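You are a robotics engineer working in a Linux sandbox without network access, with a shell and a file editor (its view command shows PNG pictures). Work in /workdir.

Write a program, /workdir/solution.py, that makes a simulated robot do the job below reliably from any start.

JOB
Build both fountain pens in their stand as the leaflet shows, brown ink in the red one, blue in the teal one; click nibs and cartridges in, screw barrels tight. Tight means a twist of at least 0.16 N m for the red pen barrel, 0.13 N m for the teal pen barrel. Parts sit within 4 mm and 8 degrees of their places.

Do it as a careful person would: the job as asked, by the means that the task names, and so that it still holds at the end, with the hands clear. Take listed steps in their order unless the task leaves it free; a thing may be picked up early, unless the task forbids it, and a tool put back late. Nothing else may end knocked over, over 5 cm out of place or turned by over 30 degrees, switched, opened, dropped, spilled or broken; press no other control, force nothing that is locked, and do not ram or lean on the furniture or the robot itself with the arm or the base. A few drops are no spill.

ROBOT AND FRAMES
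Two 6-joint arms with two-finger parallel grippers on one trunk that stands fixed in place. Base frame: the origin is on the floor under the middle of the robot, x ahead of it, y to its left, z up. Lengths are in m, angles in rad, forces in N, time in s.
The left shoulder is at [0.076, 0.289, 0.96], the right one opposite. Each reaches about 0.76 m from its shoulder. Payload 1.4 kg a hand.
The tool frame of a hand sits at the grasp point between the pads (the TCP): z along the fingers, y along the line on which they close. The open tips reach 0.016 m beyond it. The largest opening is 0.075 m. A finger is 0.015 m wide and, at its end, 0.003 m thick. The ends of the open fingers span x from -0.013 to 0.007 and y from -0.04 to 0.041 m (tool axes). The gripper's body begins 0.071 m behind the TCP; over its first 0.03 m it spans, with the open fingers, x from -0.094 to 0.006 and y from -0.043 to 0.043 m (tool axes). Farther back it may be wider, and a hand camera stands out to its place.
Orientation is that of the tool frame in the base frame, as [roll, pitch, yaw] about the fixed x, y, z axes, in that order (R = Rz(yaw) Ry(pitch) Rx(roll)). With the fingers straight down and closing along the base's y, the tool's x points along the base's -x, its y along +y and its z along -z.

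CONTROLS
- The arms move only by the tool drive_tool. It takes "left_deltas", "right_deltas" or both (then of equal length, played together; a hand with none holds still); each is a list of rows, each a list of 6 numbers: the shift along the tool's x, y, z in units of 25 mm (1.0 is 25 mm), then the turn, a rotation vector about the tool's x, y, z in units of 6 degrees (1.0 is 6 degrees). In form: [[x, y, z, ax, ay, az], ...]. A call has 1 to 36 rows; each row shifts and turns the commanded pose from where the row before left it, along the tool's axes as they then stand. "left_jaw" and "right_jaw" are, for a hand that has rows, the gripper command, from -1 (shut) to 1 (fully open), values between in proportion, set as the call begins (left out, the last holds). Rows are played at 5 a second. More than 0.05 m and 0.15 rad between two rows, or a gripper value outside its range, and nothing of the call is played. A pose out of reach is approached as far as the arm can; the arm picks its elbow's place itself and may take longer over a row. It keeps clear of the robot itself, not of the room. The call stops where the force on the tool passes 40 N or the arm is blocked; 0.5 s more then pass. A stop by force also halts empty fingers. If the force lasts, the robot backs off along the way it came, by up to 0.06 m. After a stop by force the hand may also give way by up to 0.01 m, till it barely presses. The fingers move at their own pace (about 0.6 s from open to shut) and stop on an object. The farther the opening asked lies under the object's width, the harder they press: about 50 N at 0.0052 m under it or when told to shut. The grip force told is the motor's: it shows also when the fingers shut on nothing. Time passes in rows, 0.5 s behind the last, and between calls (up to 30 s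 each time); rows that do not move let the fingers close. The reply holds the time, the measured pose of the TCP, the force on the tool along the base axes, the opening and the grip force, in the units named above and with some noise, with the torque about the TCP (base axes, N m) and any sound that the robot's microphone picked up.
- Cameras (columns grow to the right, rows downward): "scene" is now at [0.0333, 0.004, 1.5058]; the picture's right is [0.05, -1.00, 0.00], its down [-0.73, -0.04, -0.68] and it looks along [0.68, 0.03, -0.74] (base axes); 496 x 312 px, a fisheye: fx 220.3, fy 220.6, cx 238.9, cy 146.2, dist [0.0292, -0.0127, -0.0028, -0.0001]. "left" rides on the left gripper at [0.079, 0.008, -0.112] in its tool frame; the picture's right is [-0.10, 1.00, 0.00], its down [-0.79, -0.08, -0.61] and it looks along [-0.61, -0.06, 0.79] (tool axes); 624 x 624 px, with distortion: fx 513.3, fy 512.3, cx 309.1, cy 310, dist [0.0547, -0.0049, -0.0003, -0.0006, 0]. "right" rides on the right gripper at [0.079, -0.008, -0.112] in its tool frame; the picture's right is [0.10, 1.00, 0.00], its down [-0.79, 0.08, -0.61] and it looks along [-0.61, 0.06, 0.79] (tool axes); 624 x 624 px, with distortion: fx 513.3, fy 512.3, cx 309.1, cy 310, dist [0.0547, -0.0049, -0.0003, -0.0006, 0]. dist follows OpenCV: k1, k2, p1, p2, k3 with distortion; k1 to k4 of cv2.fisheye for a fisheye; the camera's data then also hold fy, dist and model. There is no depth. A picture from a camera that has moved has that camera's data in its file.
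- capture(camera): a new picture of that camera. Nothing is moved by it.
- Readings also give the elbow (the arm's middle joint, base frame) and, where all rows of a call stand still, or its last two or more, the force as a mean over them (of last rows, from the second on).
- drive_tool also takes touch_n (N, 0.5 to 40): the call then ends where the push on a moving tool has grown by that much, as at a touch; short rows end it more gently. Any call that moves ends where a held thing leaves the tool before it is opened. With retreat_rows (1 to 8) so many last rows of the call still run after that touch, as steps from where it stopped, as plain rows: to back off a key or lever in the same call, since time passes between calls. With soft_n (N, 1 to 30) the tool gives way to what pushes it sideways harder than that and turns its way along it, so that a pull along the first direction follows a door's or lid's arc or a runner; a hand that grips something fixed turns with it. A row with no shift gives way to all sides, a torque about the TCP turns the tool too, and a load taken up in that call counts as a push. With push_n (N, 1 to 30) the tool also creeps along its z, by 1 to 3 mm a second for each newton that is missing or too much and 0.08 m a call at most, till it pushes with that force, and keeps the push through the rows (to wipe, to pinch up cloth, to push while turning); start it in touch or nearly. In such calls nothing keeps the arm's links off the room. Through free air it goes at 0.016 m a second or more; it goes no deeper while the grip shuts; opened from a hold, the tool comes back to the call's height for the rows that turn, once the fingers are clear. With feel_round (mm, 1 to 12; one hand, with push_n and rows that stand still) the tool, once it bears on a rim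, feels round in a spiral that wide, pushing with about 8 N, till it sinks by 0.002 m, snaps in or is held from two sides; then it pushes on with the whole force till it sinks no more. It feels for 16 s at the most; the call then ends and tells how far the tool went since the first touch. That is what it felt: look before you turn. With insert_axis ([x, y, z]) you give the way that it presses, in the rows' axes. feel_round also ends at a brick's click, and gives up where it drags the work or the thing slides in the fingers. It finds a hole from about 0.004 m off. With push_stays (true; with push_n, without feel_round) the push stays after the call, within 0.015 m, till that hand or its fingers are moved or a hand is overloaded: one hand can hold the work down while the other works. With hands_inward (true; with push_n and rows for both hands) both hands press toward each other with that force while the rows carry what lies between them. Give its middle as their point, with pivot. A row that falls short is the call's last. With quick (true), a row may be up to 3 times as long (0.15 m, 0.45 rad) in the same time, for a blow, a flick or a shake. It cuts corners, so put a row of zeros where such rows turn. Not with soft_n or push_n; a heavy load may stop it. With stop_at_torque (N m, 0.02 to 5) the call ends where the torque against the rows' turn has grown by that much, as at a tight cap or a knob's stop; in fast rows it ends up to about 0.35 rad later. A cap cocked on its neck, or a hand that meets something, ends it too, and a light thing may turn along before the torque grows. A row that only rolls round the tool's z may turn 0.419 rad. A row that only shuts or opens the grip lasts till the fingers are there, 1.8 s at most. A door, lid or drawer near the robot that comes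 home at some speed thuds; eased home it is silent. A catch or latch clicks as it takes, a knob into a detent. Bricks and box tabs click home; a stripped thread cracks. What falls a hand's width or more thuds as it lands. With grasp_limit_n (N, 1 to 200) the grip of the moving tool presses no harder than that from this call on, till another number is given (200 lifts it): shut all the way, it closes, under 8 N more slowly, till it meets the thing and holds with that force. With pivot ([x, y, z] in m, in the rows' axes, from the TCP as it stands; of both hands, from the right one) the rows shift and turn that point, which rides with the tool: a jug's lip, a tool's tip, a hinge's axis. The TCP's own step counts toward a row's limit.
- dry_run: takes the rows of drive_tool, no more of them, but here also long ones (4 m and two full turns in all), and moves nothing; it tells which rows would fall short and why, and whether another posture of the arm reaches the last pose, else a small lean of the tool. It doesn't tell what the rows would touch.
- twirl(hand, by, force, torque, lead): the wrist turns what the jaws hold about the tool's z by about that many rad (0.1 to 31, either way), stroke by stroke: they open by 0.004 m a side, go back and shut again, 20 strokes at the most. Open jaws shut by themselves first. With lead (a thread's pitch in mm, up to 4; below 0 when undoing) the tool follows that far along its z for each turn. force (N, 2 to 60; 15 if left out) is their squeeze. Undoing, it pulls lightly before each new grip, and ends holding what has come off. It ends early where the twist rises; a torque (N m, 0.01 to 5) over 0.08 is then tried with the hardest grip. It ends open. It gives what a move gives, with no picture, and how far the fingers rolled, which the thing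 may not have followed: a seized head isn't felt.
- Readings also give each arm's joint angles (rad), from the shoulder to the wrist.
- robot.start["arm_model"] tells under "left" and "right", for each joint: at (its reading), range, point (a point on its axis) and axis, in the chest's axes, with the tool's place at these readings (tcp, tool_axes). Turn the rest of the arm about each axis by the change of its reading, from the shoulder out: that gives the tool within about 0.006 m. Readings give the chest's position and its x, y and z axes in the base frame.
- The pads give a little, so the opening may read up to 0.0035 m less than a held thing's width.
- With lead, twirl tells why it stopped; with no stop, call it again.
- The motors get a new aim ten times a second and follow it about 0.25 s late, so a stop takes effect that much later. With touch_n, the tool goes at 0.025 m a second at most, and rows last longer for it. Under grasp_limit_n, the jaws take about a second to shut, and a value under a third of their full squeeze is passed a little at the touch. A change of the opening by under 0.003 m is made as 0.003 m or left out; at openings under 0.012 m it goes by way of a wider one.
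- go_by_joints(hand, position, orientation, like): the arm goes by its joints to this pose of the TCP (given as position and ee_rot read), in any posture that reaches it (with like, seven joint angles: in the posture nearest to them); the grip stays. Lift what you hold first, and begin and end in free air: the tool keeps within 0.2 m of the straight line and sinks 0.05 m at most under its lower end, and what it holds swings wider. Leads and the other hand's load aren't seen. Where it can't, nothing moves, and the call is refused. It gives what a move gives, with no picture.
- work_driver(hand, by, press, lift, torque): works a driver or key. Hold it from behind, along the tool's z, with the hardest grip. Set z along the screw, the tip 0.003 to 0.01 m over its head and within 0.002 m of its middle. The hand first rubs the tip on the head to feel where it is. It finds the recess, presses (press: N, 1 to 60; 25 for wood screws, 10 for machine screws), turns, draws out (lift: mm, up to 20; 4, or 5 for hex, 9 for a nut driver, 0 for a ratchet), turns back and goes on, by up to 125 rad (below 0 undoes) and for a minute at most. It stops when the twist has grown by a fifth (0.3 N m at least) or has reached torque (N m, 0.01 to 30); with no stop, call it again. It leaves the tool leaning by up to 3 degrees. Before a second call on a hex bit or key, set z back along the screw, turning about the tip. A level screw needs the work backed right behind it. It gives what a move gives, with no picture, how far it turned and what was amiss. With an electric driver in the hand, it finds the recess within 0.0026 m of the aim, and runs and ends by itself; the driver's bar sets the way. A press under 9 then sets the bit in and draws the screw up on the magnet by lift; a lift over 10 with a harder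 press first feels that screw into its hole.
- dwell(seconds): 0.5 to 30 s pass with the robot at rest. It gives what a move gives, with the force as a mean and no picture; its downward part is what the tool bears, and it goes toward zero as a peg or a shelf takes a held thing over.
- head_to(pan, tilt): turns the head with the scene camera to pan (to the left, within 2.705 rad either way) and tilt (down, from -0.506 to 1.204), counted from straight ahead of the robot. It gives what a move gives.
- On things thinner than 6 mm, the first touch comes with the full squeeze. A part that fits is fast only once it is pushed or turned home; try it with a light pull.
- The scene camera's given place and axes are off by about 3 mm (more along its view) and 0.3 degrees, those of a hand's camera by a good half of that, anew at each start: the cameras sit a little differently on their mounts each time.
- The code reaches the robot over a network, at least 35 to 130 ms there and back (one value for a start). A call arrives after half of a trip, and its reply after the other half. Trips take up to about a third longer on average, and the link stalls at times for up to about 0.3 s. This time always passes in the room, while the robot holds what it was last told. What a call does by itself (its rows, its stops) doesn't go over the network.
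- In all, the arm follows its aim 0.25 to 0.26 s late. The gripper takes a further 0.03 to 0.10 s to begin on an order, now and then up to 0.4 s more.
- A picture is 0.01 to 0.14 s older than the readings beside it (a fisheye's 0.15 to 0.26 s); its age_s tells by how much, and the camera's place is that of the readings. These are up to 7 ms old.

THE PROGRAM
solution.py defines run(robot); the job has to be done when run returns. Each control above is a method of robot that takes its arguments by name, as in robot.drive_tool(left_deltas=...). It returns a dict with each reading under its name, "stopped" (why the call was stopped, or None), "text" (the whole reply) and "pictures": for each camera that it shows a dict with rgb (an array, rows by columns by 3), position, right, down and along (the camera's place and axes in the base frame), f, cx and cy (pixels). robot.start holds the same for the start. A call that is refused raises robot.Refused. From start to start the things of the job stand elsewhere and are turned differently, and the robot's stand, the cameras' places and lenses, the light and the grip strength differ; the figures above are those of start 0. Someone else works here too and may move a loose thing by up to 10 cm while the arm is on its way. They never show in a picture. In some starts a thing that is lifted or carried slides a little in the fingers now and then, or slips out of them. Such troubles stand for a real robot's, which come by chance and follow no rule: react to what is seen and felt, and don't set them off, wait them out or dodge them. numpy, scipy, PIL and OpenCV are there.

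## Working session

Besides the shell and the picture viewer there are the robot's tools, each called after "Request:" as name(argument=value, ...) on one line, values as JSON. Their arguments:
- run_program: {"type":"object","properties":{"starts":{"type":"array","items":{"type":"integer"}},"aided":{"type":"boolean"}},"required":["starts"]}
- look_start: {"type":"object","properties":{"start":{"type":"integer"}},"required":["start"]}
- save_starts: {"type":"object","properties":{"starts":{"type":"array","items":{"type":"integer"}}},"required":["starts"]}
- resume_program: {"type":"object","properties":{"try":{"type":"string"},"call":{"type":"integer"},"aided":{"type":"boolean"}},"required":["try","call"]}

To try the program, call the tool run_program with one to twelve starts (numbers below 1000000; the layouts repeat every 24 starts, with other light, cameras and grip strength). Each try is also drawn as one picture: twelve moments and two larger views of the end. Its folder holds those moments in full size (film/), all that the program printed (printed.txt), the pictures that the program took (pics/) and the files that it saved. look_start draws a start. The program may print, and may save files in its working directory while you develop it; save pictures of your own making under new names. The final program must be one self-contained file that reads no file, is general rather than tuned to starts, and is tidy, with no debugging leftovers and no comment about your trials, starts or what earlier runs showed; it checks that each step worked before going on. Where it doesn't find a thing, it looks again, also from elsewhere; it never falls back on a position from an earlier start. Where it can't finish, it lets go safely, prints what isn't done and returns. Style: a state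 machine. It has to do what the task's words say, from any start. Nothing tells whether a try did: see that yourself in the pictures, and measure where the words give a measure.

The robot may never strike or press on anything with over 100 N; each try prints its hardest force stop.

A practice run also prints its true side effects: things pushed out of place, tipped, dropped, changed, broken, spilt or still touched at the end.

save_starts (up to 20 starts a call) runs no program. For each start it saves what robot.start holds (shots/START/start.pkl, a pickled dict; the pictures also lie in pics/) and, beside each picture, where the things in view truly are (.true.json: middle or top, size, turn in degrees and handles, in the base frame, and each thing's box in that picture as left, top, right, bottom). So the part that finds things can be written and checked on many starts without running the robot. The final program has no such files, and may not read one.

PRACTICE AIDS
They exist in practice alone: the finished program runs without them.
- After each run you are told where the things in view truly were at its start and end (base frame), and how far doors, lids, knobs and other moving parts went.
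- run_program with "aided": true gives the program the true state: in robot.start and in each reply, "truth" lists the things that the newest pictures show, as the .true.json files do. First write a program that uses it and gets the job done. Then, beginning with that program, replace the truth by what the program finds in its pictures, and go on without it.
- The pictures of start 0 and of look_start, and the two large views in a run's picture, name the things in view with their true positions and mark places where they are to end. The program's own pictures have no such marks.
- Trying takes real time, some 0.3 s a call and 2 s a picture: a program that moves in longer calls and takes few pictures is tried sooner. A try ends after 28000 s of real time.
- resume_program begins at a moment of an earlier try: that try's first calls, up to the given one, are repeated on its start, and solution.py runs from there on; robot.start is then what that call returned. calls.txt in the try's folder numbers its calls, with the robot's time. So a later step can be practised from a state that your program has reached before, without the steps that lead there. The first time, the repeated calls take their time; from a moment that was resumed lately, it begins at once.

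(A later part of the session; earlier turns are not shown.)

```bash
cd /workdir/dev; cat src/e_rig.py src/f1_plan.py src/f2_kinds.py
```

```text
# ---------------------------------------------------------------------------------------------
# Driving the arms
# ---------------------------------------------------------------------------------------------

STIFFNESS = np.array([80.0, 80.0, 80.0, 10.0, 10.0, 10.0])
FRICTION_BAND = np.array([0.3, 1.5, 1.0, 1.05, 0.82, 0.8]) * DEG
JOINT_SCATTER = np.array([0.06, 0.1, 0.16, 0.3, 0.12, 0.2]) * DEG
TRUST = np.array([0.7, 0.7, 0.6, 0.3, 0.5, 0.3])
FULL_GAP = 0.075
FULL_SQUEEZE = 200
REST_ROW = [0.0] * 6


class Trouble(Exception):
    """A step did not work out."""


class Servo:
    """One arm's commanded joints. A joint moves only once its aim leads it by enough to beat its
    friction; that lead is learnt for both ways."""

    def __init__(self, hand, q):
        self.hand, self.aim = hand, q.copy()
        self.forth, self.back = FRICTION_BAND.copy(), -FRICTION_BAND

    def lead(self, way):
        return np.where(way > 0, self.forth, np.where(way < 0, self.back, (self.forth + self.back) / 2))

    def aims_along(self, q, path):
        """Aims that draw the joints from q through the path, and the way that each joint goes last."""
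        lead, way, aims = self.aim - q, np.zeros(6), []
        for goal in path:
            moving = np.abs(goal - q) > 0.015 * DEG
            way = np.where(moving, np.sign(goal - q), way)
            wanted = np.where(moving, self.lead(way), lead)
            if not aims and np.abs(wanted - lead).max() > 0.3 * DEG:
                aims.append(q + lead + 0.9 * (wanted - lead))
            q, lead = np.where(moving, goal, q), wanted
            aims.append(q + lead)
        return aims, way

    def learn(self, before, after, way):
        lead = self.aim - after
        stuck = np.abs(after - before) < 0.03 * DEG
        change = np.where(way == 0, 0, lead + way * stuck * 0.04 * DEG - self.lead(way)) * np.where(stuck, 1, TRUST)
        shared = np.clip(norm(after - before) / (8 * DEG), 0, 1)
        self.forth = self.forth + change * np.where(way > 0, 1, shared)
        self.back = self.back + change * np.where(way < 0, 1, shared)
        width = np.clip(self.forth - self.back, 1.2 * FRICTION_BAND, 3.2 * FRICTION_BAND)
        self.forth, self.back = (np.where(way < 0, self.back + width, self.forth),
                                 np.where(way < 0, self.back, self.forth - width))

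    def rows(self, aims):
        """The rows of drive_tool that lead through these aims."""
        rows = []
        for aim in aims:
            aim = np.clip(aim, JOINT_LOW + 0.02, JOINT_HIGH - 0.01)
            start, end = forward(self.hand, self.aim), forward(self.hand, aim)
            count = int(max(norm(end.p - start.p) / 0.035, np.abs(aim - self.aim).sum() / 0.14)) + 1
            for share in np.arange(1, count + 1) / count:
                end = forward(self.hand, self.aim + share * (aim - self.aim))
                step = start.inv() @ end
                rows.append(np.r_[step.p / 0.025, vec_of(step.R) / (6 * DEG)].tolist())
                start = end
            self.aim = aim
        return rows


class Rig:
    """The robot, kept in step with the filter."""

    def __init__(self, robot):
        self.robot = robot
        start = robot.start
        pictures = {hand: start["pictures"].get(hand) or robot.capture(camera=hand)["pictures"][hand] for hand in HANDS}
        views = [View(hand, pictures[hand]) for hand in HANDS]
        self.world = World({view.camera: self.read_pose(start, view.camera).inv() @ view.given for view in views})
        self.reply = None
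        self.sounds = ""
        self.take(start)
        for view in views:
            self.world.sight_fingers(view)
        self.servos = {hand: Servo(hand, self.joints(hand)) for hand in HANDS}
        self.aim_unsure = set(HANDS)

    # Readings

    @staticmethod
    def read_pose(reply, hand):
        return Pose(Rotation.from_euler("xyz", reply[hand + "_ee_rot"]).as_matrix(), reply[hand + "_position"])

    def joints(self, hand):
        return self.world.arms[hand].q

    def gap(self, hand):
        return self.world.arms[hand].gap

    def force(self, hand):
        return np.array(self.reply[hand + "_ft_force"])

    def pressed(self, hand):
        """Whether the force on the tool is more than the joints' friction explains."""
        return self.force(hand)[2] > 8 or norm(self.force(hand)) > 14

    def twist_on(self, hand, line):
        """The torque on the tool about the z axis of a pose."""
        lever = self.world.tool(hand).p - line.p
        return (self.reply[hand + "_torque"] + np.cross(lever, self.force(hand))) @ line.axis

    def take(self, reply):
        self.reply = reply
        self.sounds += str(reply.get("heard") or "")
        for hand in HANDS:
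            self.take_joints(hand, np.delete(reply[hand + "_joint angles"], 2), self.read_pose(reply, hand))
            self.world.arms[hand].gap = reply[hand + "_finger_gap"]
        return reply

    def take_joints(self, hand, q, pose):
        """The joint angles are told coarsely; the tool's pose refines them."""
        tool = forward(hand, q)
        weight = np.array([6, 6, 6, 1, 1, 1])
        J = jacobian(hand, q, tool.p) * weight[:, None]
        left = np.r_[pose.p - tool.p, vec_of(pose.R @ tool.R.T)] * weight
        self.world.joints_read(hand, q + np.linalg.solve(J.T @ J + 0.1 * np.eye(6), J.T @ left))

    def picture(self, camera):
        view = View(camera, self.robot.capture(camera=camera)["pictures"][camera])
        if camera in HANDS:
            self.take_joints(camera, self.joints(camera), view.given @ self.world.arms[camera].mount.inv())
            self.world.sight_fingers(view)
        return view

    def head_picture(self, pan, tilt):
        self.take(self.robot.head_to(pan=pan, tilt=tilt))
        return self.picture("scene")

    # Moves

    def send(self, hand, aims, gap=None, squeeze=FULL_SQUEEZE, wait=0, rest=1):
        """Plays the aims between rows of waiting and of rest; the fingers start for `gap` at once."""
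        servo = self.servos[hand]
        rows = [REST_ROW] * wait + servo.rows(aims) + [REST_ROW] * rest
        options = {}
        if gap is not None:
            options = {hand + "_jaw": float(np.clip(2 * gap / FULL_GAP - 1, -1, 1)), "grasp_limit_n": squeeze}
        for first in range(0, len(rows), 36):
            reply = self.take(self.robot.drive_tool(**{hand + "_deltas": rows[first:first + 36]}, **options))
            if reply["stopped"]:
                servo.aim = self.joints(hand) + servo.lead(np.zeros(6))
                self.aim_unsure.add(hand)
                raise Trouble(f"the {hand} arm was stopped ({reply['stopped']})")

    def follow(self, hand, path, free=True, **options):
        """Draws the joint readings through the path; in free air the friction is learnt on the way."""
        servo, before = self.servos[hand], self.joints(hand)
        aims, way = servo.aims_along(before, path)
        self.send(hand, aims, **options)
        if free and not self.pressed(hand):
            servo.learn(before, self.joints(hand), way)

    def readings_for(self, hand, tools):
        path = [self.world.arms[hand].read_joints(tool) for tool in tools]
        if any(joint_margin(q) < 0 for q in path):
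            raise Trouble(f"the {hand} arm does not reach that far")
        return path

    def slide(self, hand, goal, **options):
        """Goes straight to a true tool pose."""
        start = self.world.tool(hand)
        count = int(max(norm(goal.p - start.p), 0.1 * norm(vec_of(start.R.T @ goal.R))) / 0.008) + 1
        tools = [start.toward(goal, (i + 1) / count) for i in range(count)]
        self.follow(hand, self.readings_for(hand, tools), **options)

    def travel(self, hand, goal, **options):
        """Goes round everything to a true tool pose; False if there is no way."""
        q = self.world.arms[hand].read_joints(goal)
        gap = max(self.gap(hand), options.get("gap") or 0)
        route = plan_route(Room(self.world, hand), q, gap) if joint_margin(q) > 0 else None
        if route:
            self.follow(hand, route, **options)
        return bool(route)

    def park(self, hand):
        goal = forward(hand, parked(hand))
        if norm(self.world.tool(hand).p - goal.p) > 0.04 and not self.travel(hand, goal):
            raise Trouble(f"the {hand} arm has no free way back")
        if hand in self.aim_unsure:
            aim = forward(hand, self.servos[hand].aim)
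            self.take(self.robot.go_by_joints(hand=hand, position=aim.p.tolist(), like=self.reply[hand + "_joint angles"],
                                              orientation=Rotation.from_matrix(aim.R).as_euler("xyz").tolist()))
            self.servos[hand].forth, self.servos[hand].back = FRICTION_BAND.copy(), -FRICTION_BAND
            self.aim_unsure.remove(hand)

    def miss(self, hand, goal, point):
        """The shift of a point in the tool's frame, and the turn, that are left to the goal."""
        tool = self.world.tool(hand)
        return goal @ point - tool @ point, vec_of(goal.R @ tool.R.T)

    def settle(self, hand, goal, tolerance, point=(0, 0, 0), slack=(UP, 1.0), tries=5):
        """Brings a point of the tool to its place in the goal pose, and tells how far off it stays. Along the
        direction in `slack` it may be that many times further off. Each joint that moves adds its own scatter,
        so as few move as will do."""
        direction, times = slack
        weight = np.diag([1, 1, 1, 0.04, 0.04, 0.04])
        weight[:3, :3] -= (1 - 1 / times) * np.outer(direction, direction)
        for attempt in range(tries + 1):
            wanted = weight @ np.concatenate(self.miss(hand, goal, point))
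            if norm(wanted) < tolerance * (1 + 0.1 * attempt) or attempt == tries or (attempt and self.pressed(hand)):
                return norm(wanted)
            q, arm = self.joints(hand), self.world.arms[hand]
            J = weight @ jacobian(hand, arm.true_joints(q), self.world.tool(hand) @ point)
            used = np.array(list(itertools.product((0, 1), repeat=6))[1:])
            normal = J.T @ J * used[:, None] * used[..., None] + 1e-6 * np.eye(6)
            steps = np.linalg.solve(normal, (J.T @ wanted * used)[..., None])[..., 0]
            cost = norm(steps @ J.T - wanted) ** 2 + used @ (norm(J.T) * JOINT_SCATTER) ** 2
            self.follow(hand, [q + steps[cost.argmin()]], rest=2)

    def jaw(self, hand, gap, squeeze=FULL_SQUEEZE):
        self.send(hand, [], gap, squeeze, rest=2 if squeeze == FULL_SQUEEZE else 6)

    def relax(self, hand):
        """Takes the strain out of the arm, so that it does not jump when the fingers open."""
        self.send(hand, [self.joints(hand) + self.servos[hand].lead(np.zeros(6))])

    def load_lead(self, hand, q, point, force):
        """How far the aims must lead for the tool to bear with a force on a point of it."""
        true = self.world.arms[hand].true_joints(q)
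        return jacobian(hand, true, forward(hand, true) @ point)[:3].T @ force / STIFFNESS

    def bearing_aim(self, hand, goal, point, force):
        """The aim at which the tool, stopped at the goal on its way down, bears on a point with this force."""
        q, above = self.readings_for(hand, [goal, goal.shifted(5 * MM * UP)])
        return q + self.servos[hand].lead(np.sign(q - above) * np.any(force)) + self.load_lead(hand, q, point, force)
# ---------------------------------------------------------------------------------------------
# Keeping clear
# ---------------------------------------------------------------------------------------------

FINGER_WIRE = np.unique(np.vstack([piece.wire(0.02) for piece in FINGERS[1]]).round(5), axis=0)
BODY_WIRE = np.vstack([piece.wire(0.04) for piece in PALM + CAMERA_BODY])
HAND_BALLS = np.array([(0, 0, -5, 22), (-12, 0, -30, 35), (-15, 0, -68, 52), (-65, 0, -68, 52),
                       (-48, 0, -120, 44), (30, 0, -121, 22), (87, 0, -123, 32)]) * MM
LEVER_DOUBT = 0.035


def arm_balls(hand, q):
    """Balls around the forearm and the wrist."""
    _, points, axes = arm_chain(hand, q)
    forearm = np.linspace(points[2], points[3], 6)
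    motor = points[4] + np.outer([0, 0.04, 0.07], SIDE[hand] * axes[4])
    return np.vstack([forearm, motor]), np.r_[np.full(6, 0.045), np.full(3, 0.036)]


def whole_arm_balls(hand, q):
    centres, radii = arm_balls(hand, q)
    return np.vstack([centres, forward(hand, q) @ HAND_BALLS[:, :3]]), np.r_[radii, HAND_BALLS[:, 3]]


def room_between(balls, others):
    return (norm(balls[0][:, None] - others[0]) - balls[1][:, None] - others[1]).min(initial=1.0)


def arms_apart(world, hand, tools):
    """Whether the other arm, where it is, is well away from these poses of a hand."""
    other = world.arms[OTHER[hand]]
    there = whole_arm_balls(other.hand, other.true_joints(other.q))
    return all(room_between(whole_arm_balls(hand, q), there) > 0.04
               for q in (inverse(hand, tool) for tool in tools) if q is not None)


class Room:
    """What one hand has to keep clear of. Its fingers and its load may touch the things in `touching`."""

    def __init__(self, world, hand, touching=(), without_other_arm=False, on_table=False):
        self.world, self.hand, self.on_table = world, hand, on_table
        carried = [thing for part in world.things if part.parent == hand for thing in world.family(part)]
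        self.load = [(thing.shape, world.tool(hand).inv() @ world.pose(thing)) for thing in carried]
        self.solids = [(thing.shape, world.pose(thing), thing in touching)
                       for thing in world.things if thing not in carried]
        self.solids += [(shape, pose, False) for shape, pose in world.scenery]
        balls = [(pose @ shape.balls()[0], shape.balls()[1], np.full(len(shape.balls()[1]), touch))
                 for shape, pose, touch in self.solids]
        self.other = (np.zeros((0, 3)), np.zeros(0))
        if not without_other_arm:
            other = world.arms[OTHER[hand]]
            self.other = whole_arm_balls(other.hand, other.true_joints(other.q))
        balls.append((*self.other, np.zeros(len(self.other[1]), bool)))
        self.centres, self.radii, self.touch = (np.concatenate(column) for column in zip(*balls))

    def clearance(self, tools, gap, load=None, most=0.06):
        """The least room around the hand at each pose, less an allowance far from the fingertips."""
        R, p = np.array([tool.R for tool in tools]), np.array([tool.p for tool in tools])
        fingers = FINGER_WIRE + [0, gap / 2, 0]
        own = np.vstack([fingers, fingers * [1, -1, 1], BODY_WIRE])
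        points = own @ R.transpose(0, 2, 1) + p[:, None]
        if self.on_table:
            points[:, own[:, 2] > -0.02, 2] = np.maximum(points[:, own[:, 2] > -0.02, 2], TABLE + 0.018)
        room = self.outside(points, LEVER_DOUBT * norm(own), False)

        middle = p + R @ [0, 0, -0.09]
        near = norm(self.centres - np.clip(self.centres, middle.min(0), middle.max(0))) < 0.15 + most + self.radii
        if near.any():
            local = (self.centres[near] - p[:, None]) @ R
            size = self.radii[near] + LEVER_DOUBT * norm(local)
            for piece in PALM + CAMERA_BODY:
                room = np.minimum(room, (piece.distance(local) - size).min(1))
            local[..., 1] = np.abs(local[..., 1]) - gap / 2
            for piece in FINGERS[1]:
                room = np.minimum(room, (piece.distance(local) - size + self.touch[near]).min(1))

        for shape, pose in self.load if load is None else load:
            centres = (pose @ shape.balls()[0]) @ R.transpose(0, 2, 1) + p[:, None]
            room = np.minimum(room, self.outside(centres, shape.balls()[1], True))
        return np.minimum(room, most)

    def outside(self, points, radii, is_load):
        """For each set of balls, how far it is from the table, the big things and, for a load, the parts."""
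        room = points[..., 2] - TABLE + (is_load and self.on_table)
        for shape, pose, touch in self.solids:
            if not touch if is_load else isinstance(shape, Convex):
                room = np.minimum(room, shape.distance(pose.inv() @ points))
        return (room - radii).min(1)

    def arm_clearance(self, q):
        """The room around the forearm and the wrist, for true joint angles."""
        centres, radii = arm_balls(self.hand, q)
        return min(self.outside(centres[None], radii, False)[0], room_between((centres, radii), self.other))

    def path_clearance(self, path, gap):
        """The room at each of these joint readings."""
        true = [self.world.arms[self.hand].true_joints(q) for q in path]
        return np.minimum(self.clearance([forward(self.hand, q) for q in true], gap),
                          [self.arm_clearance(q) for q in true])


def joint_line(start, end, step=0.05):
    count = int(np.abs((end - start) * [1, 1, 1, 0.6, 0.6, 0.4]).sum() / step) + 1
    return list(np.linspace(start, end, count + 1)[1:])


def plan_route(room, goal, gap, margin=0.02):
    """Joint readings that lead to the goal readings with room to spare, or None."""
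    world, hand = room.world, room.hand
    start = world.arms[hand].q
    ends = [forward(hand, start), forward(hand, goal)]
    end_room = room.path_clearance([start, goal], gap)

    def free(a, b):
        path = joint_line(a, b, 0.035)
        tools = [forward(hand, q) for q in path]
        allowed = margin
        for end, given in zip(ends, end_room):
            away = np.array([norm(tool.p - end.p) + 0.1 * norm(vec_of(tool.R.T @ end.R)) for tool in tools])
            allowed = np.minimum(allowed, given - MM + 0.15 * away)
        return (room.path_clearance(path, gap) >= allowed).all()

    def raised(end, height):
        return inverse(hand, end.shifted(height * UP + 0.4 * height * unit(arm_base(hand) - end.p) * [1, 1, 0]))

    def detours():
        yield []
        for height in (0.03, 0.06, 0.1, 0.15):
            a, b = (raised(end, height) for end in ends)
            yield from ([a], [b], [a, b])
        for _ in range(60):
            a, b = (inverse(hand, end.shifted(world.random.uniform([-0.08, -0.08, 0], [0.03, 0.08, 0.15])))
                    for end in ends)
            yield [a, b]
            yield [a, parked(hand), b]

    for vias in detours():
        corners = [start] + vias + [goal]
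        legs = list(zip(corners, corners[1:]))
        if all(joint_margin(q) > 0.03 for q in vias) and all(free(a, b) for a, b in legs):
            return [q for a, b in legs for q in joint_line(a, b, 0.09)]
    return None


def parked(hand):
    return inverse(hand, Pose(tool_axes(0, 10 * DEG), [0.27, 0.42 * SIDE[hand], 1.0]))


def rate_poses(room, options, gap, load=None, need=3 * MM):
    """Scores lists of true tool poses by their worst joint margin and room: 0 is just fit, 1 is ample."""
    arm = room.world.arms[room.hand]
    scores = np.full(len(options), -np.inf)
    for i, tools in enumerate(options):
        if all(joint_margin(inverse(room.hand, tool)) > 0 for tool in tools):
            scores[i] = (min(joint_margin(arm.read_joints(tool)) for tool in tools) - 0.07) / 0.16
    fit = np.flatnonzero(scores > 0)
    if len(fit):
        clear = room.clearance([tool for i in fit for tool in options[i]], gap, load, most=0.03)
        scores[fit] = np.minimum(scores[fit], (clear.reshape(len(fit), -1).min(1) - need) / (10 * MM))
    for i in np.flatnonzero(scores > 0):
        scores[i] = min(scores[i], room.arm_clearance(inverse(room.hand, options[i][0])) / 0.02)
    return np.where(scores > 0, np.minimum(scores, 1) + 0.05 * np.minimum(scores, 2), -np.inf)


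def viewpoints(world, hand, targets, merit, distances=(0.2, 0.25, 0.32), margin=0.02):
    """Tool poses from which the hand's camera sees the target points, the best first.
    `merit` rates the camera's line of sight."""
    middle = np.mean(targets, axis=0)
    mount = world.arms[hand].mount
    sight = mount.R @ unit([0, -0.22, 1])
    tools, scores = [], []
    for heading, tilt, distance in itertools.product(range(-135, 136, 15), (-10, 5, 20, 35, 48), distances):
        R = tool_axes(heading * DEG, tilt * DEG)
        tools.append(Pose(R, middle - R @ (mount.p + distance * sight)))
        scores.append(merit(R @ sight) - 4 * distance)
    scores = scores + 0.5 * rate_poses(Room(world, hand), [[tool] for tool in tools], FULL_GAP, need=margin)
    solids = world.solids(hand, without=hand)
    for i in np.argsort(-scores)[:40]:
        eye = tools[i] @ mount.p
        depth = cast_all(solids, eye, unit(targets - eye))[0]
        scores[i] += 10 - 3 * np.mean(depth < norm(targets - eye) - 0.02)
    return [tools[i] for i in np.argsort(-scores)[:40] if np.isfinite(scores[i])]
# ---------------------------------------------------------------------------------------------
# The parts
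# ---------------------------------------------------------------------------------------------


class Kind:
    """A kind of part. Heights are in mm: `seat` on its base; over that, `entry` where it first meets the
    base, `lowered` where the fingers let it go, and `loose` where it then rests. On the part itself, the
    fingertips come down to `reach`, or take it at `waist` if it lies. `slot` is its place in a holder."""

    def __init__(self, name, shape, slot=None, **heights):
        self.name, self.shape = name, shape
        self.slot = slot and Pose(p=np.array(slot) * MM)
        self.seat, self.entry, self.lowered, self.loose, self.reach, self.waist = (
            heights[key] * MM for key in ("seat", "entry", "lowered", "loose", "reach", "waist"))


CAP = Kind("cap", cap_shape, (25, 0, 24), seat=8, entry=24, lowered=3, loose=0, reach=33, waist=49)
NIB = Kind("nib section", nib_shape, seat=21, entry=39, lowered=9, loose=1.3, reach=43, waist=46)
INK = Kind("cartridge", cartridge_shape, (-25, 0, 34), seat=51, entry=11, lowered=2, loose=5, reach=18, waist=29)
BARREL = Kind("barrel", barrel_shape, (75, 0, 46), seat=51, entry=38, lowered=4, loose=3, reach=24, waist=34)
COLOUR_NAMES = {RED: "red", TEAL: "teal", BROWN: "brown", BLUE: "blue"}
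INK_FOR = {RED: BROWN, TEAL: BLUE}


class Part(Thing):
    def __init__(self, kind, colour, base):
        super().__init__(f"{COLOUR_NAMES[colour]} {kind.name}", kind.shape(colour), colour)
        self.kind, self.base = kind, base
        self.seat = Pose(p=(SOCKET_X[colour] if kind is CAP else 0, 0, kind.seat))
        self.cap = self if kind is CAP else base.cap
        self.holder = None
        self.clicked = self.tight = self.done = False
        self.troubles = 0

    @property
    def held(self):
        return self.parent in HANDS

    def place(self, world, rise=0.0):
        """Its pose in the room once it is in, or this far above that."""
        return world.pose(self.base) @ self.seat.shifted(rise * UP)

    def offset(self, world, height=0.0):
        """Where a point of its axis is against where it belongs."""
        return self.place(world, height).inv() @ world.pose(self).along(height)
```

```bash
cd /workdir/dev; cat src/h_grips.py src/i_bench.py
```

```text
# ---------------------------------------------------------------------------------------------
# Grips
# ---------------------------------------------------------------------------------------------

FINGERTIP = mirrored([(7, 0, 16), (7, 2.8, 16), (-5, 0, 16), (-5, 2.8, 16)], 1)


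def is_lying(pose):
    return abs(pose.axis[2]) < 0.5


def trued(pose):
    """The same round part with its x down if it lies, or ahead if it stands."""
    across = unit(np.cross(pose.axis, -UP if is_lying(pose) else EX))
    return Pose(np.array([np.cross(across, pose.axis), across, pose.axis]).T, pose.p)


class Grip:
    """The fingers on a part: `tilt` is the angle between them and its axis, `spin` their way round it,
    and the axis passes between the pads at this height of the part, `pad` beyond the TCP.
    A lying part may be taken askew; it then swings into line as the fingers shut."""

    def __init__(self, hand, tilt, spin, height, pad=0.0, skew=0.0):
        self.hand, self.tilt, self.spin, self.height, self.pad, self.skew = hand, tilt, spin, height, pad, skew
        self.on_part = Pose(rot_x(-skew) @ tool_axes(spin, tilt), height * UP) @ Pose(p=-pad * UP)

    def tool(self, part_pose, back=0.0):
        tool = trued(part_pose) @ self.on_part
        return Pose(tool.R, tool.along(-back))

    def spun(self, spin):
        return Grip(self.hand, self.tilt, spin, self.height, self.pad)

    def raised(self, height):
        return Grip(self.hand, self.tilt, self.spin, self.height + height, self.pad)

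    def part_in_tool(self):
        return self.tool(Pose()).inv()


def lying_grip(hand, shape, tilt, lean, height, skew=0.0):
    """A grip whose shut fingertips end just over the table, or None if they would hardly pass the axis."""
    spin = lean + (np.pi if tilt < 0 else 0)
    tool = Grip(hand, tilt, spin, height).tool(lying_pose(np.zeros(3), 0, 0))
    radius = shape.radius_at(np.array([height]))[0]
    tips = FINGERTIP + [0, radius, 0]
    lowest = (tool @ np.vstack([tips, tips * [1, -1, 1]]))[:, 2].min()
    pad = max(2 * MM, (lowest + shape.radius - 0.7 * MM) / tool.axis[2])
    return Grip(hand, tilt, spin, height, pad, skew) if pad < 15.5 * MM - 0.3 * radius else None


def standing_grip(hand, tilt, spin, reach, pad=10 * MM):
    """A grip whose fingertips come down to this height of the part."""
    lowest = (FINGERTIP[:, 0] * np.sin(tilt) + (FINGERTIP[:, 2] - pad) * np.cos(tilt)).max()
    return Grip(hand, tilt, spin, reach + lowest, pad)


def carrying(held, target, spin):
    """The tool pose that brings a round part, held at this pose in the fingers, to the target."""
    R = tool_axes(0, np.arctan2(-held.axis[0], -held.axis[2]))
    R = trued(target).R @ rot_z(spin) @ rot_between(R @ held.axis, UP) @ R
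    return Pose(R, target.p - R @ held.p)


def opening_for(part):
    return 2 * part.shape.radius + (13 if part.parent is None else 16) * MM


def sink(hand, tool):
    """How far the aim leads the tool for each newton that it presses down with."""
    return (jacobian(hand, inverse(hand, tool), tool.p)[2] ** 2 / STIFFNESS).sum()


SPINS = np.arange(0, 360, 10) * DEG
STANDING_TILTS = np.array([20, 30, 10, 40, 0, 50, 60, -20, -35, -50]) * DEG
LYING_TILTS = np.array([55, 60, 65, 70, -55, -60, -65, -70, -75]) * DEG
STEEP_TILTS = np.outer([1, -1], np.arange(50, 131, 10)).ravel() * DEG
LEANS = np.array([0, 8, -8, 16, -16, 24, -24]) * DEG
SKEWS = np.array([0, 15, -15, 30, -30]) * DEG
SEAT_ROOM = 0.02
HANDY_SPOT = np.array([0.36, 0, TABLE])


def placing_spin(world, hand, part, held):
    """The score and the spin of the best way to bring a part, held at this pose in the fingers, to its seat."""
    if (held.inv() @ (12 * MM * UP))[2] < part.kind.reach - 7 * MM:
        return -np.inf, 0.0
    places = [part.place(world, rise) for rise in (part.kind.lowered, part.kind.entry + SEAT_ROOM)]
    options = [[carrying(held, place, spin) for place in places] for spin in SPINS]
    options = [tools + [tools[0] @ Pose(p=-0.035 * UP)] for tools in options]
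    room = Room(world, hand, [part, part.cap.base] + world.family(part.cap), without_other_arm=True)
    scores = rate_poses(room, options, 2 * part.shape.radius + 10 * MM, [(part.shape, held)])
    if part.kind is INK:
        scores -= [150 * sink(hand, tools[0]) - 0.4 if np.isfinite(score) else 0 for score, tools in zip(scores, options)]
    return scores.max(), SPINS[scores.argmax()]


def rate_grips(world, part, grips, poses, lift=0.0):
    """Scores grips of one hand, each on the part at its own pose."""
    lying = is_lying(poses[0])
    touching = [part] if lying else [part, part.parent] + (world.family(part.cap) if part.parent is part.base else [])
    room = Room(world, grips[0].hand, touching, without_other_arm=True, on_table=lying)
    options = [[grip.tool(pose), grip.tool(pose, 0.025), grip.tool(pose, 0.06), grip.tool(pose).shifted(lift * UP)]
               for grip, pose in zip(grips, poses)]
    scores = rate_poses(room, options, opening_for(part), [])
    return scores - [0.8 * abs(np.sin(grip.spin)) + abs(grip.skew) + 20 * abs(grip.height - part.kind.waist) if lying
                     else 0.4 * abs(grip.tilt - 20 * DEG) for grip in grips]


def grips_for(part, hand, pose, tilt, awkward=False):
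    if not is_lying(pose):
        return [standing_grip(hand, tilt, spin, part.kind.reach) for spin in SPINS]
    heights = [part.kind.waist] + awkward * [0.55 * part.shape.length, 0.9 * part.shape.length]
    grips = [lying_grip(hand, part.shape, tilt, *way) for way in itertools.product(LEANS, heights, SKEWS if awkward else [0])]
    return [grip for grip in grips if grip]


def best_grips(world, part, tilts, lift=0.0, awkward=False):
    """For each hand and tilt that will do, the score and the best grip on the part where it is."""
    pose, found = world.pose(part), []
    for hand, tilt in itertools.product(HANDS, tilts):
        grips = grips_for(part, hand, pose, tilt, awkward) if norm(pose.p - arm_base(hand)) < 0.8 else []
        if grips:
            scores = rate_grips(world, part, grips, [pose] * len(grips), lift)
            found.append((scores.max(), grips[scores.argmax()]))
    return [(score, grip) for score, grip in found if np.isfinite(score)]


def ranked(pairs):
    return [item for score, item in sorted(pairs, key=lambda pair: -pair[0]) if np.isfinite(score)]


def fetching_grips(world, part):
    """Grips on a part with which it can also be put in its place, the best first."""
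    tilts = LYING_TILTS if is_lying(world.pose(part)) else STANDING_TILTS
    return ranked((score + placing_spin(world, grip.hand, part, grip.part_in_tool())[0], grip)
                  for score, grip in best_grips(world, part, tilts, lift=0.04))


def moving_grips(world, part):
    """Grips on a lying part that will do to lay it down elsewhere, the best first."""
    found = best_grips(world, part, STEEP_TILTS, 0.04)
    if not any(score > 0.4 for score, grip in found):
        found = best_grips(world, part, STEEP_TILTS, 0.04, awkward=True)
    return ranked((score - 0.5 * abs(np.cos(grip.tilt)), grip) for score, grip in found)


def pressing_grips(world, part):
    """Grips on a part that stands in its base, those that can press hardest first."""
    return ranked((score - 300 * sink(grip.hand, grip.tool(world.pose(part))), grip)
                  for score, grip in best_grips(world, part, STANDING_TILTS))


def grip_on(part):
    """The grip in which a held part is, as it would be if the part lay level on the table."""
    held = part.local
    height = -held.p[0] / held.axis[0] if abs(held.axis[0]) > 0.2 else part.kind.waist
    tilt = np.arctan2(-held.axis[0], -held.axis[2])
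    return Grip(part.parent, tilt, np.pi if tilt < 0 else 0, height, held.along(height)[2])


def laying_poses(world, part, spots):
    """Where to lay a held part down, so that a grip for putting it in is then to be had."""
    poses = [lying_pose(spot + part.shape.radius * UP, part.kind.waist, direction)
             for spot in spots for direction in np.arange(0, 360, 20) * DEG]
    if not poses:
        return []
    scores = rate_grips(world, part, [grip_on(part)] * len(poses), poses)
    poses, scores = [pose for pose, score in zip(poses, scores) if np.isfinite(score)], scores[np.isfinite(scores)]
    then = np.full(len(poses), -np.inf)
    for hand, tilt in itertools.product(HANDS, LYING_TILTS if poses else []):
        for after in grips_for(part, hand, poses[0], tilt)[:1]:
            placing = placing_spin(world, hand, part, after.part_in_tool())[0]
            if np.isfinite(placing):
                then = np.maximum(then, placing + rate_grips(world, part, [after] * len(poses), poses))
    return ranked(zip(scores + np.maximum(2 * then, -2) - [norm(pose.p - HANDY_SPOT) for pose in poses], poses))


# Screwing takes both hands, since the pen turns freely in its socket. These are the tilts and the heights
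# over the cap's foot of the hand that holds and of the hand that turns.
HOLDS = list(itertools.product(np.array([-65, -55, -45, -36, -28, 64, 70, 76]) * DEG, (58 * MM, 46 * MM)))
TURNS = list(itertools.product(np.array([-40, 0, 24, 36, 50, 65, 80, 92]) * DEG, (120 * MM, 134 * MM)))
HOLD_PAD = 11 * MM
TURN_PAD = 9 * MM
TURN_GAP = 28 * MM


def hand_points(gap, fine):
    points = [piece.skin(3 * MM) if fine else piece.wire(7 * MM) for piece in FINGERS[1]]
    finger = np.vstack(points) + gap / 2 * EY
    body = [piece.skin(5 * MM) if fine else piece.wire(12 * MM) for piece in PALM + CAMERA_BODY]
    return np.vstack([finger, finger * [1, -1, 1]] + body)


@functools.cache
def room_between_hands():
    """The room between the hands for each hold, each turning grip and each spin of one against the other."""
    trees = [cKDTree(hand_points(gap, True)) for gap in (15 * MM, TURN_GAP)]
    wires = [hand_points(gap, False) for gap in (TURN_GAP, 15 * MM)]
    table = np.zeros((len(HOLDS), len(TURNS), len(SPINS)))
    for (i, hold), (j, turn), k in itertools.product(enumerate(HOLDS), enumerate(TURNS), range(len(SPINS) // 2 + 1)):
        between = (Grip(None, hold[0], 0, hold[1], HOLD_PAD).part_in_tool()
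                   @ Grip(None, turn[0], SPINS[k], turn[1], TURN_PAD).tool(Pose()))
        table[i, j, k] = table[i, j, -k] = min(
            (np.minimum(tree.query(pose @ wire, distance_upper_bound=0.02)[0], 0.02) - 0.03 * norm(wire)).min()
            for tree, wire, pose in zip(trees, wires, (between, between.inv())))
    return table


class Screwing:
    """A grip that holds the cap, one that turns the barrel, the angle of a stroke, and what the strokes have felt."""

    def __init__(self, hold, turn, angle):
        self.hold, self.turn, self.angle = hold, turn.raised(-NIB.seat - BARREL.seat), angle
        self.squeeze, self.idle_twist, self.twists = 30, 0.0, []

    def stroke(self, barrel, end=None):
        """The tool poses of a stroke, in which the barrel may be eased from its pose to another."""
        start, end = (Pose(p=pose.along(self.turn.height) - self.turn.height * UP) for pose in (barrel, end or barrel))
        return [self.turn.spun(self.turn.spin - share * self.angle).tool(start.toward(end, min(1, 2 * share)))
                for share in np.linspace(0, 1, int(self.angle / (6 * DEG)) + 1)]

    def forearms_clear(self, pen):
        holder = self.hold.hand, inverse(self.hold.hand, self.hold.tool(pen))
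        turners = [(self.turn.hand, inverse(self.turn.hand, tool))
                   for tool in self.stroke(pen.shifted((NIB.seat + BARREL.seat) * UP))[::2]]
        return all(room_between(arm_balls(*one), whole_arm_balls(*other)) > 0.025
                   for turner in turners for one, other in ((holder, turner), (turner, holder)))

    def felt(self, twist):
        self.twists.append(twist)
        if twist > 0.11:
            self.squeeze += 5

    def is_tight(self, needed):
        """Two strokes well over the twist that is needed, or, if the fingers give no more, four safely over it."""
        last = ([0] * 4 + self.twists)[:-5:-1]
        return min(last[:2]) > 1.4 * needed or (self.squeeze > 65 and min(last) > 1.1 * needed)


def screwing_plans(world, cap):
    """Ways to screw the barrel onto the pen with this cap, the best first."""
    pen = Pose(p=world.pose(cap).p)
    plans = []
    for hand in HANDS:
        holds = [Grip(hand, tilt, spin, height, HOLD_PAD) for tilt, height in HOLDS for spin in SPINS]
        turns = [Grip(OTHER[hand], tilt, spin, height, TURN_PAD) for tilt, height in TURNS for spin in SPINS]
        hold_scores, turn_scores = (
            rate_poses(Room(world, grips[0].hand, world.family(cap), without_other_arm=True),
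                       [[grip.tool(pen), grip.tool(pen, 0.04)] for grip in grips], TURN_GAP, [], need=MM)
            for grips in (holds, turns))
        for i in np.flatnonzero(hold_scores > 0):
            between = np.roll(room_between_hands()[i // len(SPINS)], i % len(SPINS), 1)
            worst = np.minimum(turn_scores.reshape(between.shape), (between - 2 * MM) / (10 * MM))
            worst = np.minimum(worst, min(hold_scores[i], 0.8))
            for steps in range(1, 11):
                worst = np.minimum(worst, np.roll(worst, 1, 1))
                if steps >= 2 and worst.max() > 0:
                    score = worst.max() + 0.1 * hold_scores[i] - 1.6 / steps
                    plans.append((score, Screwing(holds[i], turns[worst.argmax()], steps * SPINS[1])))
    return list(itertools.islice((plan for plan in ranked(plans) if plan.forearms_clear(pen)), 20))
# ---------------------------------------------------------------------------------------------
# The things on the table
# ---------------------------------------------------------------------------------------------

LEVEL = np.array([1, 1, 0])


class Bench:
    """The stand, the holders and the parts, and how they are found."""

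    def __init__(self, world):
        self.world = world
        self.stand = Thing("stand", STAND)
        self.holders = [Thing("holder", HOLDER), Thing("holder", HOLDER)]
        self.parts = []
        for pen in (RED, TEAL):
            base = self.stand
            for kind in (CAP, NIB, INK, BARREL):
                self.parts.append(Part(kind, INK_FOR[pen] if kind is INK else pen, base))
                base = base if kind is INK else self.parts[-1]
        self.overview = None

    def of_kind(self, kind):
        return [part for part in self.parts if part.kind is kind]

    def survey(self, view):
        """Finds the big things in a picture of the head's camera; False if one is missing."""
        world, eye = self.world, self.world.eye(view)
        solids, found = [], []
        for shape, pattern, least in ((LEAFLET, LEAFLET_PATTERN, 0.55), (STAND, STAND_PATTERN, 1.0),
                                      (HOLDER, HOLDER_PATTERN, 0.58), (HOLDER, HOLDER_PATTERN, 0.58)):
            score, pose = pattern.spot(view, eye, solids)
            if score < least:
                return False
            solids.append((shape, pose))
            found.append(pose)
        first = self.stand.local is None
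        poses = found[1:2] + (self.stock(view, found[2:]) if first else self.match_holders(found[2:]))
        world.scenery = solids[:1]
        for thing, pose in zip([self.stand] + self.holders, poses):
            world.put(thing, None, pose, 2 * DEG * UP, 8 * MM * LEVEL)
        if first:
            for holder in self.holders:
                world.put(Thing("peg", PEG), holder, BARREL.slot, 0, 0)
            for part in self.parts:
                if part.holder:
                    self.put_in_slot(part, part.holder)
        self.overview = view
        return True

    def stock(self, view, poses):
        """Tells which way round the holders stand and which parts each one has; gives their poses."""
        def fits(part, pose):
            nearby = [(pose @ part.kind.slot).shifted(shift) for shift in np.mgrid[-2:3, -4:5, :1].reshape(3, -1).T * 3 * MM]
            return likeness(view, self.world.eye(view), part.shape, nearby, HOLDER.height - part.kind.slot.p[2] + 3 * MM).max()

        def best_order(parts, poses):
            return max((sum(map(fits, order, poses)), i, order) for i, order in enumerate((parts, parts[::-1])))

        ways = itertools.product(*[(pose, pose @ Pose(rot_z(np.pi))) for pose in poses])
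        poses = max(ways, key=lambda way: sum(best_order(self.of_kind(kind), way)[0] for kind in (CAP, BARREL)))
        for kind in (CAP, INK, BARREL):
            for part, holder in zip(best_order(self.of_kind(kind), poses)[2], self.holders):
                part.holder = holder
        return list(poses)

    def match_holders(self, poses):
        """The poses in the order of the holders, each the way round that it was before."""
        poses = min((poses, poses[::-1]), key=lambda order: sum(norm(pose.p - holder.local.p)
                                                                for pose, holder in zip(order, self.holders)))
        return [pose if pose.R[:, 0] @ holder.local.R[:, 0] > 0 else pose @ Pose(rot_z(np.pi))
                for pose, holder in zip(poses, self.holders)]

    def put_in_slot(self, part, holder):
        self.world.put(part, holder, part.kind.slot, 1 * DEG * LEVEL, 0.4 * MM, 10 * MM)

    def put_in_base(self, part, rise, doubt):
        self.world.put(part, part.base, part.seat.shifted(rise * UP), 1.5 * DEG * LEVEL,
                       0.3 * MM * LEVEL + doubt * UP, min(part.kind.entry, 30 * MM) / 2)

    def find_lying(self, view, part):
        """Looks in a picture for a part that lies about."""
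        score, pose = spot_lying(self.world, view, part)
        if score < 0.2:
            return False
        if view.fisheye:
            self.world.put(part, None, pose, [DEG, DEG, 8 * DEG], 5 * MM * LEVEL + 0.3 * MM * UP, part.shape.centre[2])
            return True
        return self.world.adopt(view, part, pose, [DEG, DEG, 10 * DEG], 10 * MM * LEVEL + 0.3 * MM * UP)

    def find_standing(self, view, part):
        """Looks in a hand's picture for a part in its base or in its holder."""
        for holder in [None] + (self.holders if part.holder else []):
            if holder:
                self.put_in_slot(part, holder)
            else:
                self.put_in_base(part, part.kind.loose, 4 * MM)
            if self.world.refit(view, part):
                return True
            self.world.forget(part)
        return False

    def footprint(self):
        """The corners of the big things; what lies between them is surely table."""
        solids = [(thing.shape, self.world.pose(thing)) for thing in [self.stand] + self.holders] + self.world.scenery
        return np.vstack([pose @ shape.corners for shape, pose in solids])

    def search_spots(self):
        spots = table_grid(0.14)
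        return spots[Convex(self.footprint()).distance(spots + MM * UP) < 0.13]

    def free_spots(self, room):
        """Points of the table that are this far from all things: between them or, where the head sees table, before them."""
        world, view, corners, spots = self.world, self.overview, self.footprint(), table_grid(0.035)
        solids = [(thing.shape, world.pose(thing)) for thing in world.things if thing.parent not in HANDS] + world.scenery
        free = np.min([shape.distance(pose.inv() @ (spots + 2 * MM * UP)) for shape, pose in solids], 0) > room
        around = view.pixels(view.given.inv() @ (spots[:, None] + circle(np.zeros(3), 0.05, 0.03)[0]))
        pale = bilinear(view.colour_map(PALE, 1), around).min(1) > 0.4
        between, before = (Convex(np.vstack([corners, corners - ahead * EX])).distance(spots + MM * UP) < 0 for ahead in (0, 0.13))
        spots = spots[free & (between | before & pale)]
        return spots[np.argsort(norm(spots - HANDY_SPOT))[:30]]


def table_grid(step):
    return np.mgrid[0.2:0.8:step, -0.49:0.5:step, :1].reshape(3, -1).T + TABLE * UP
```

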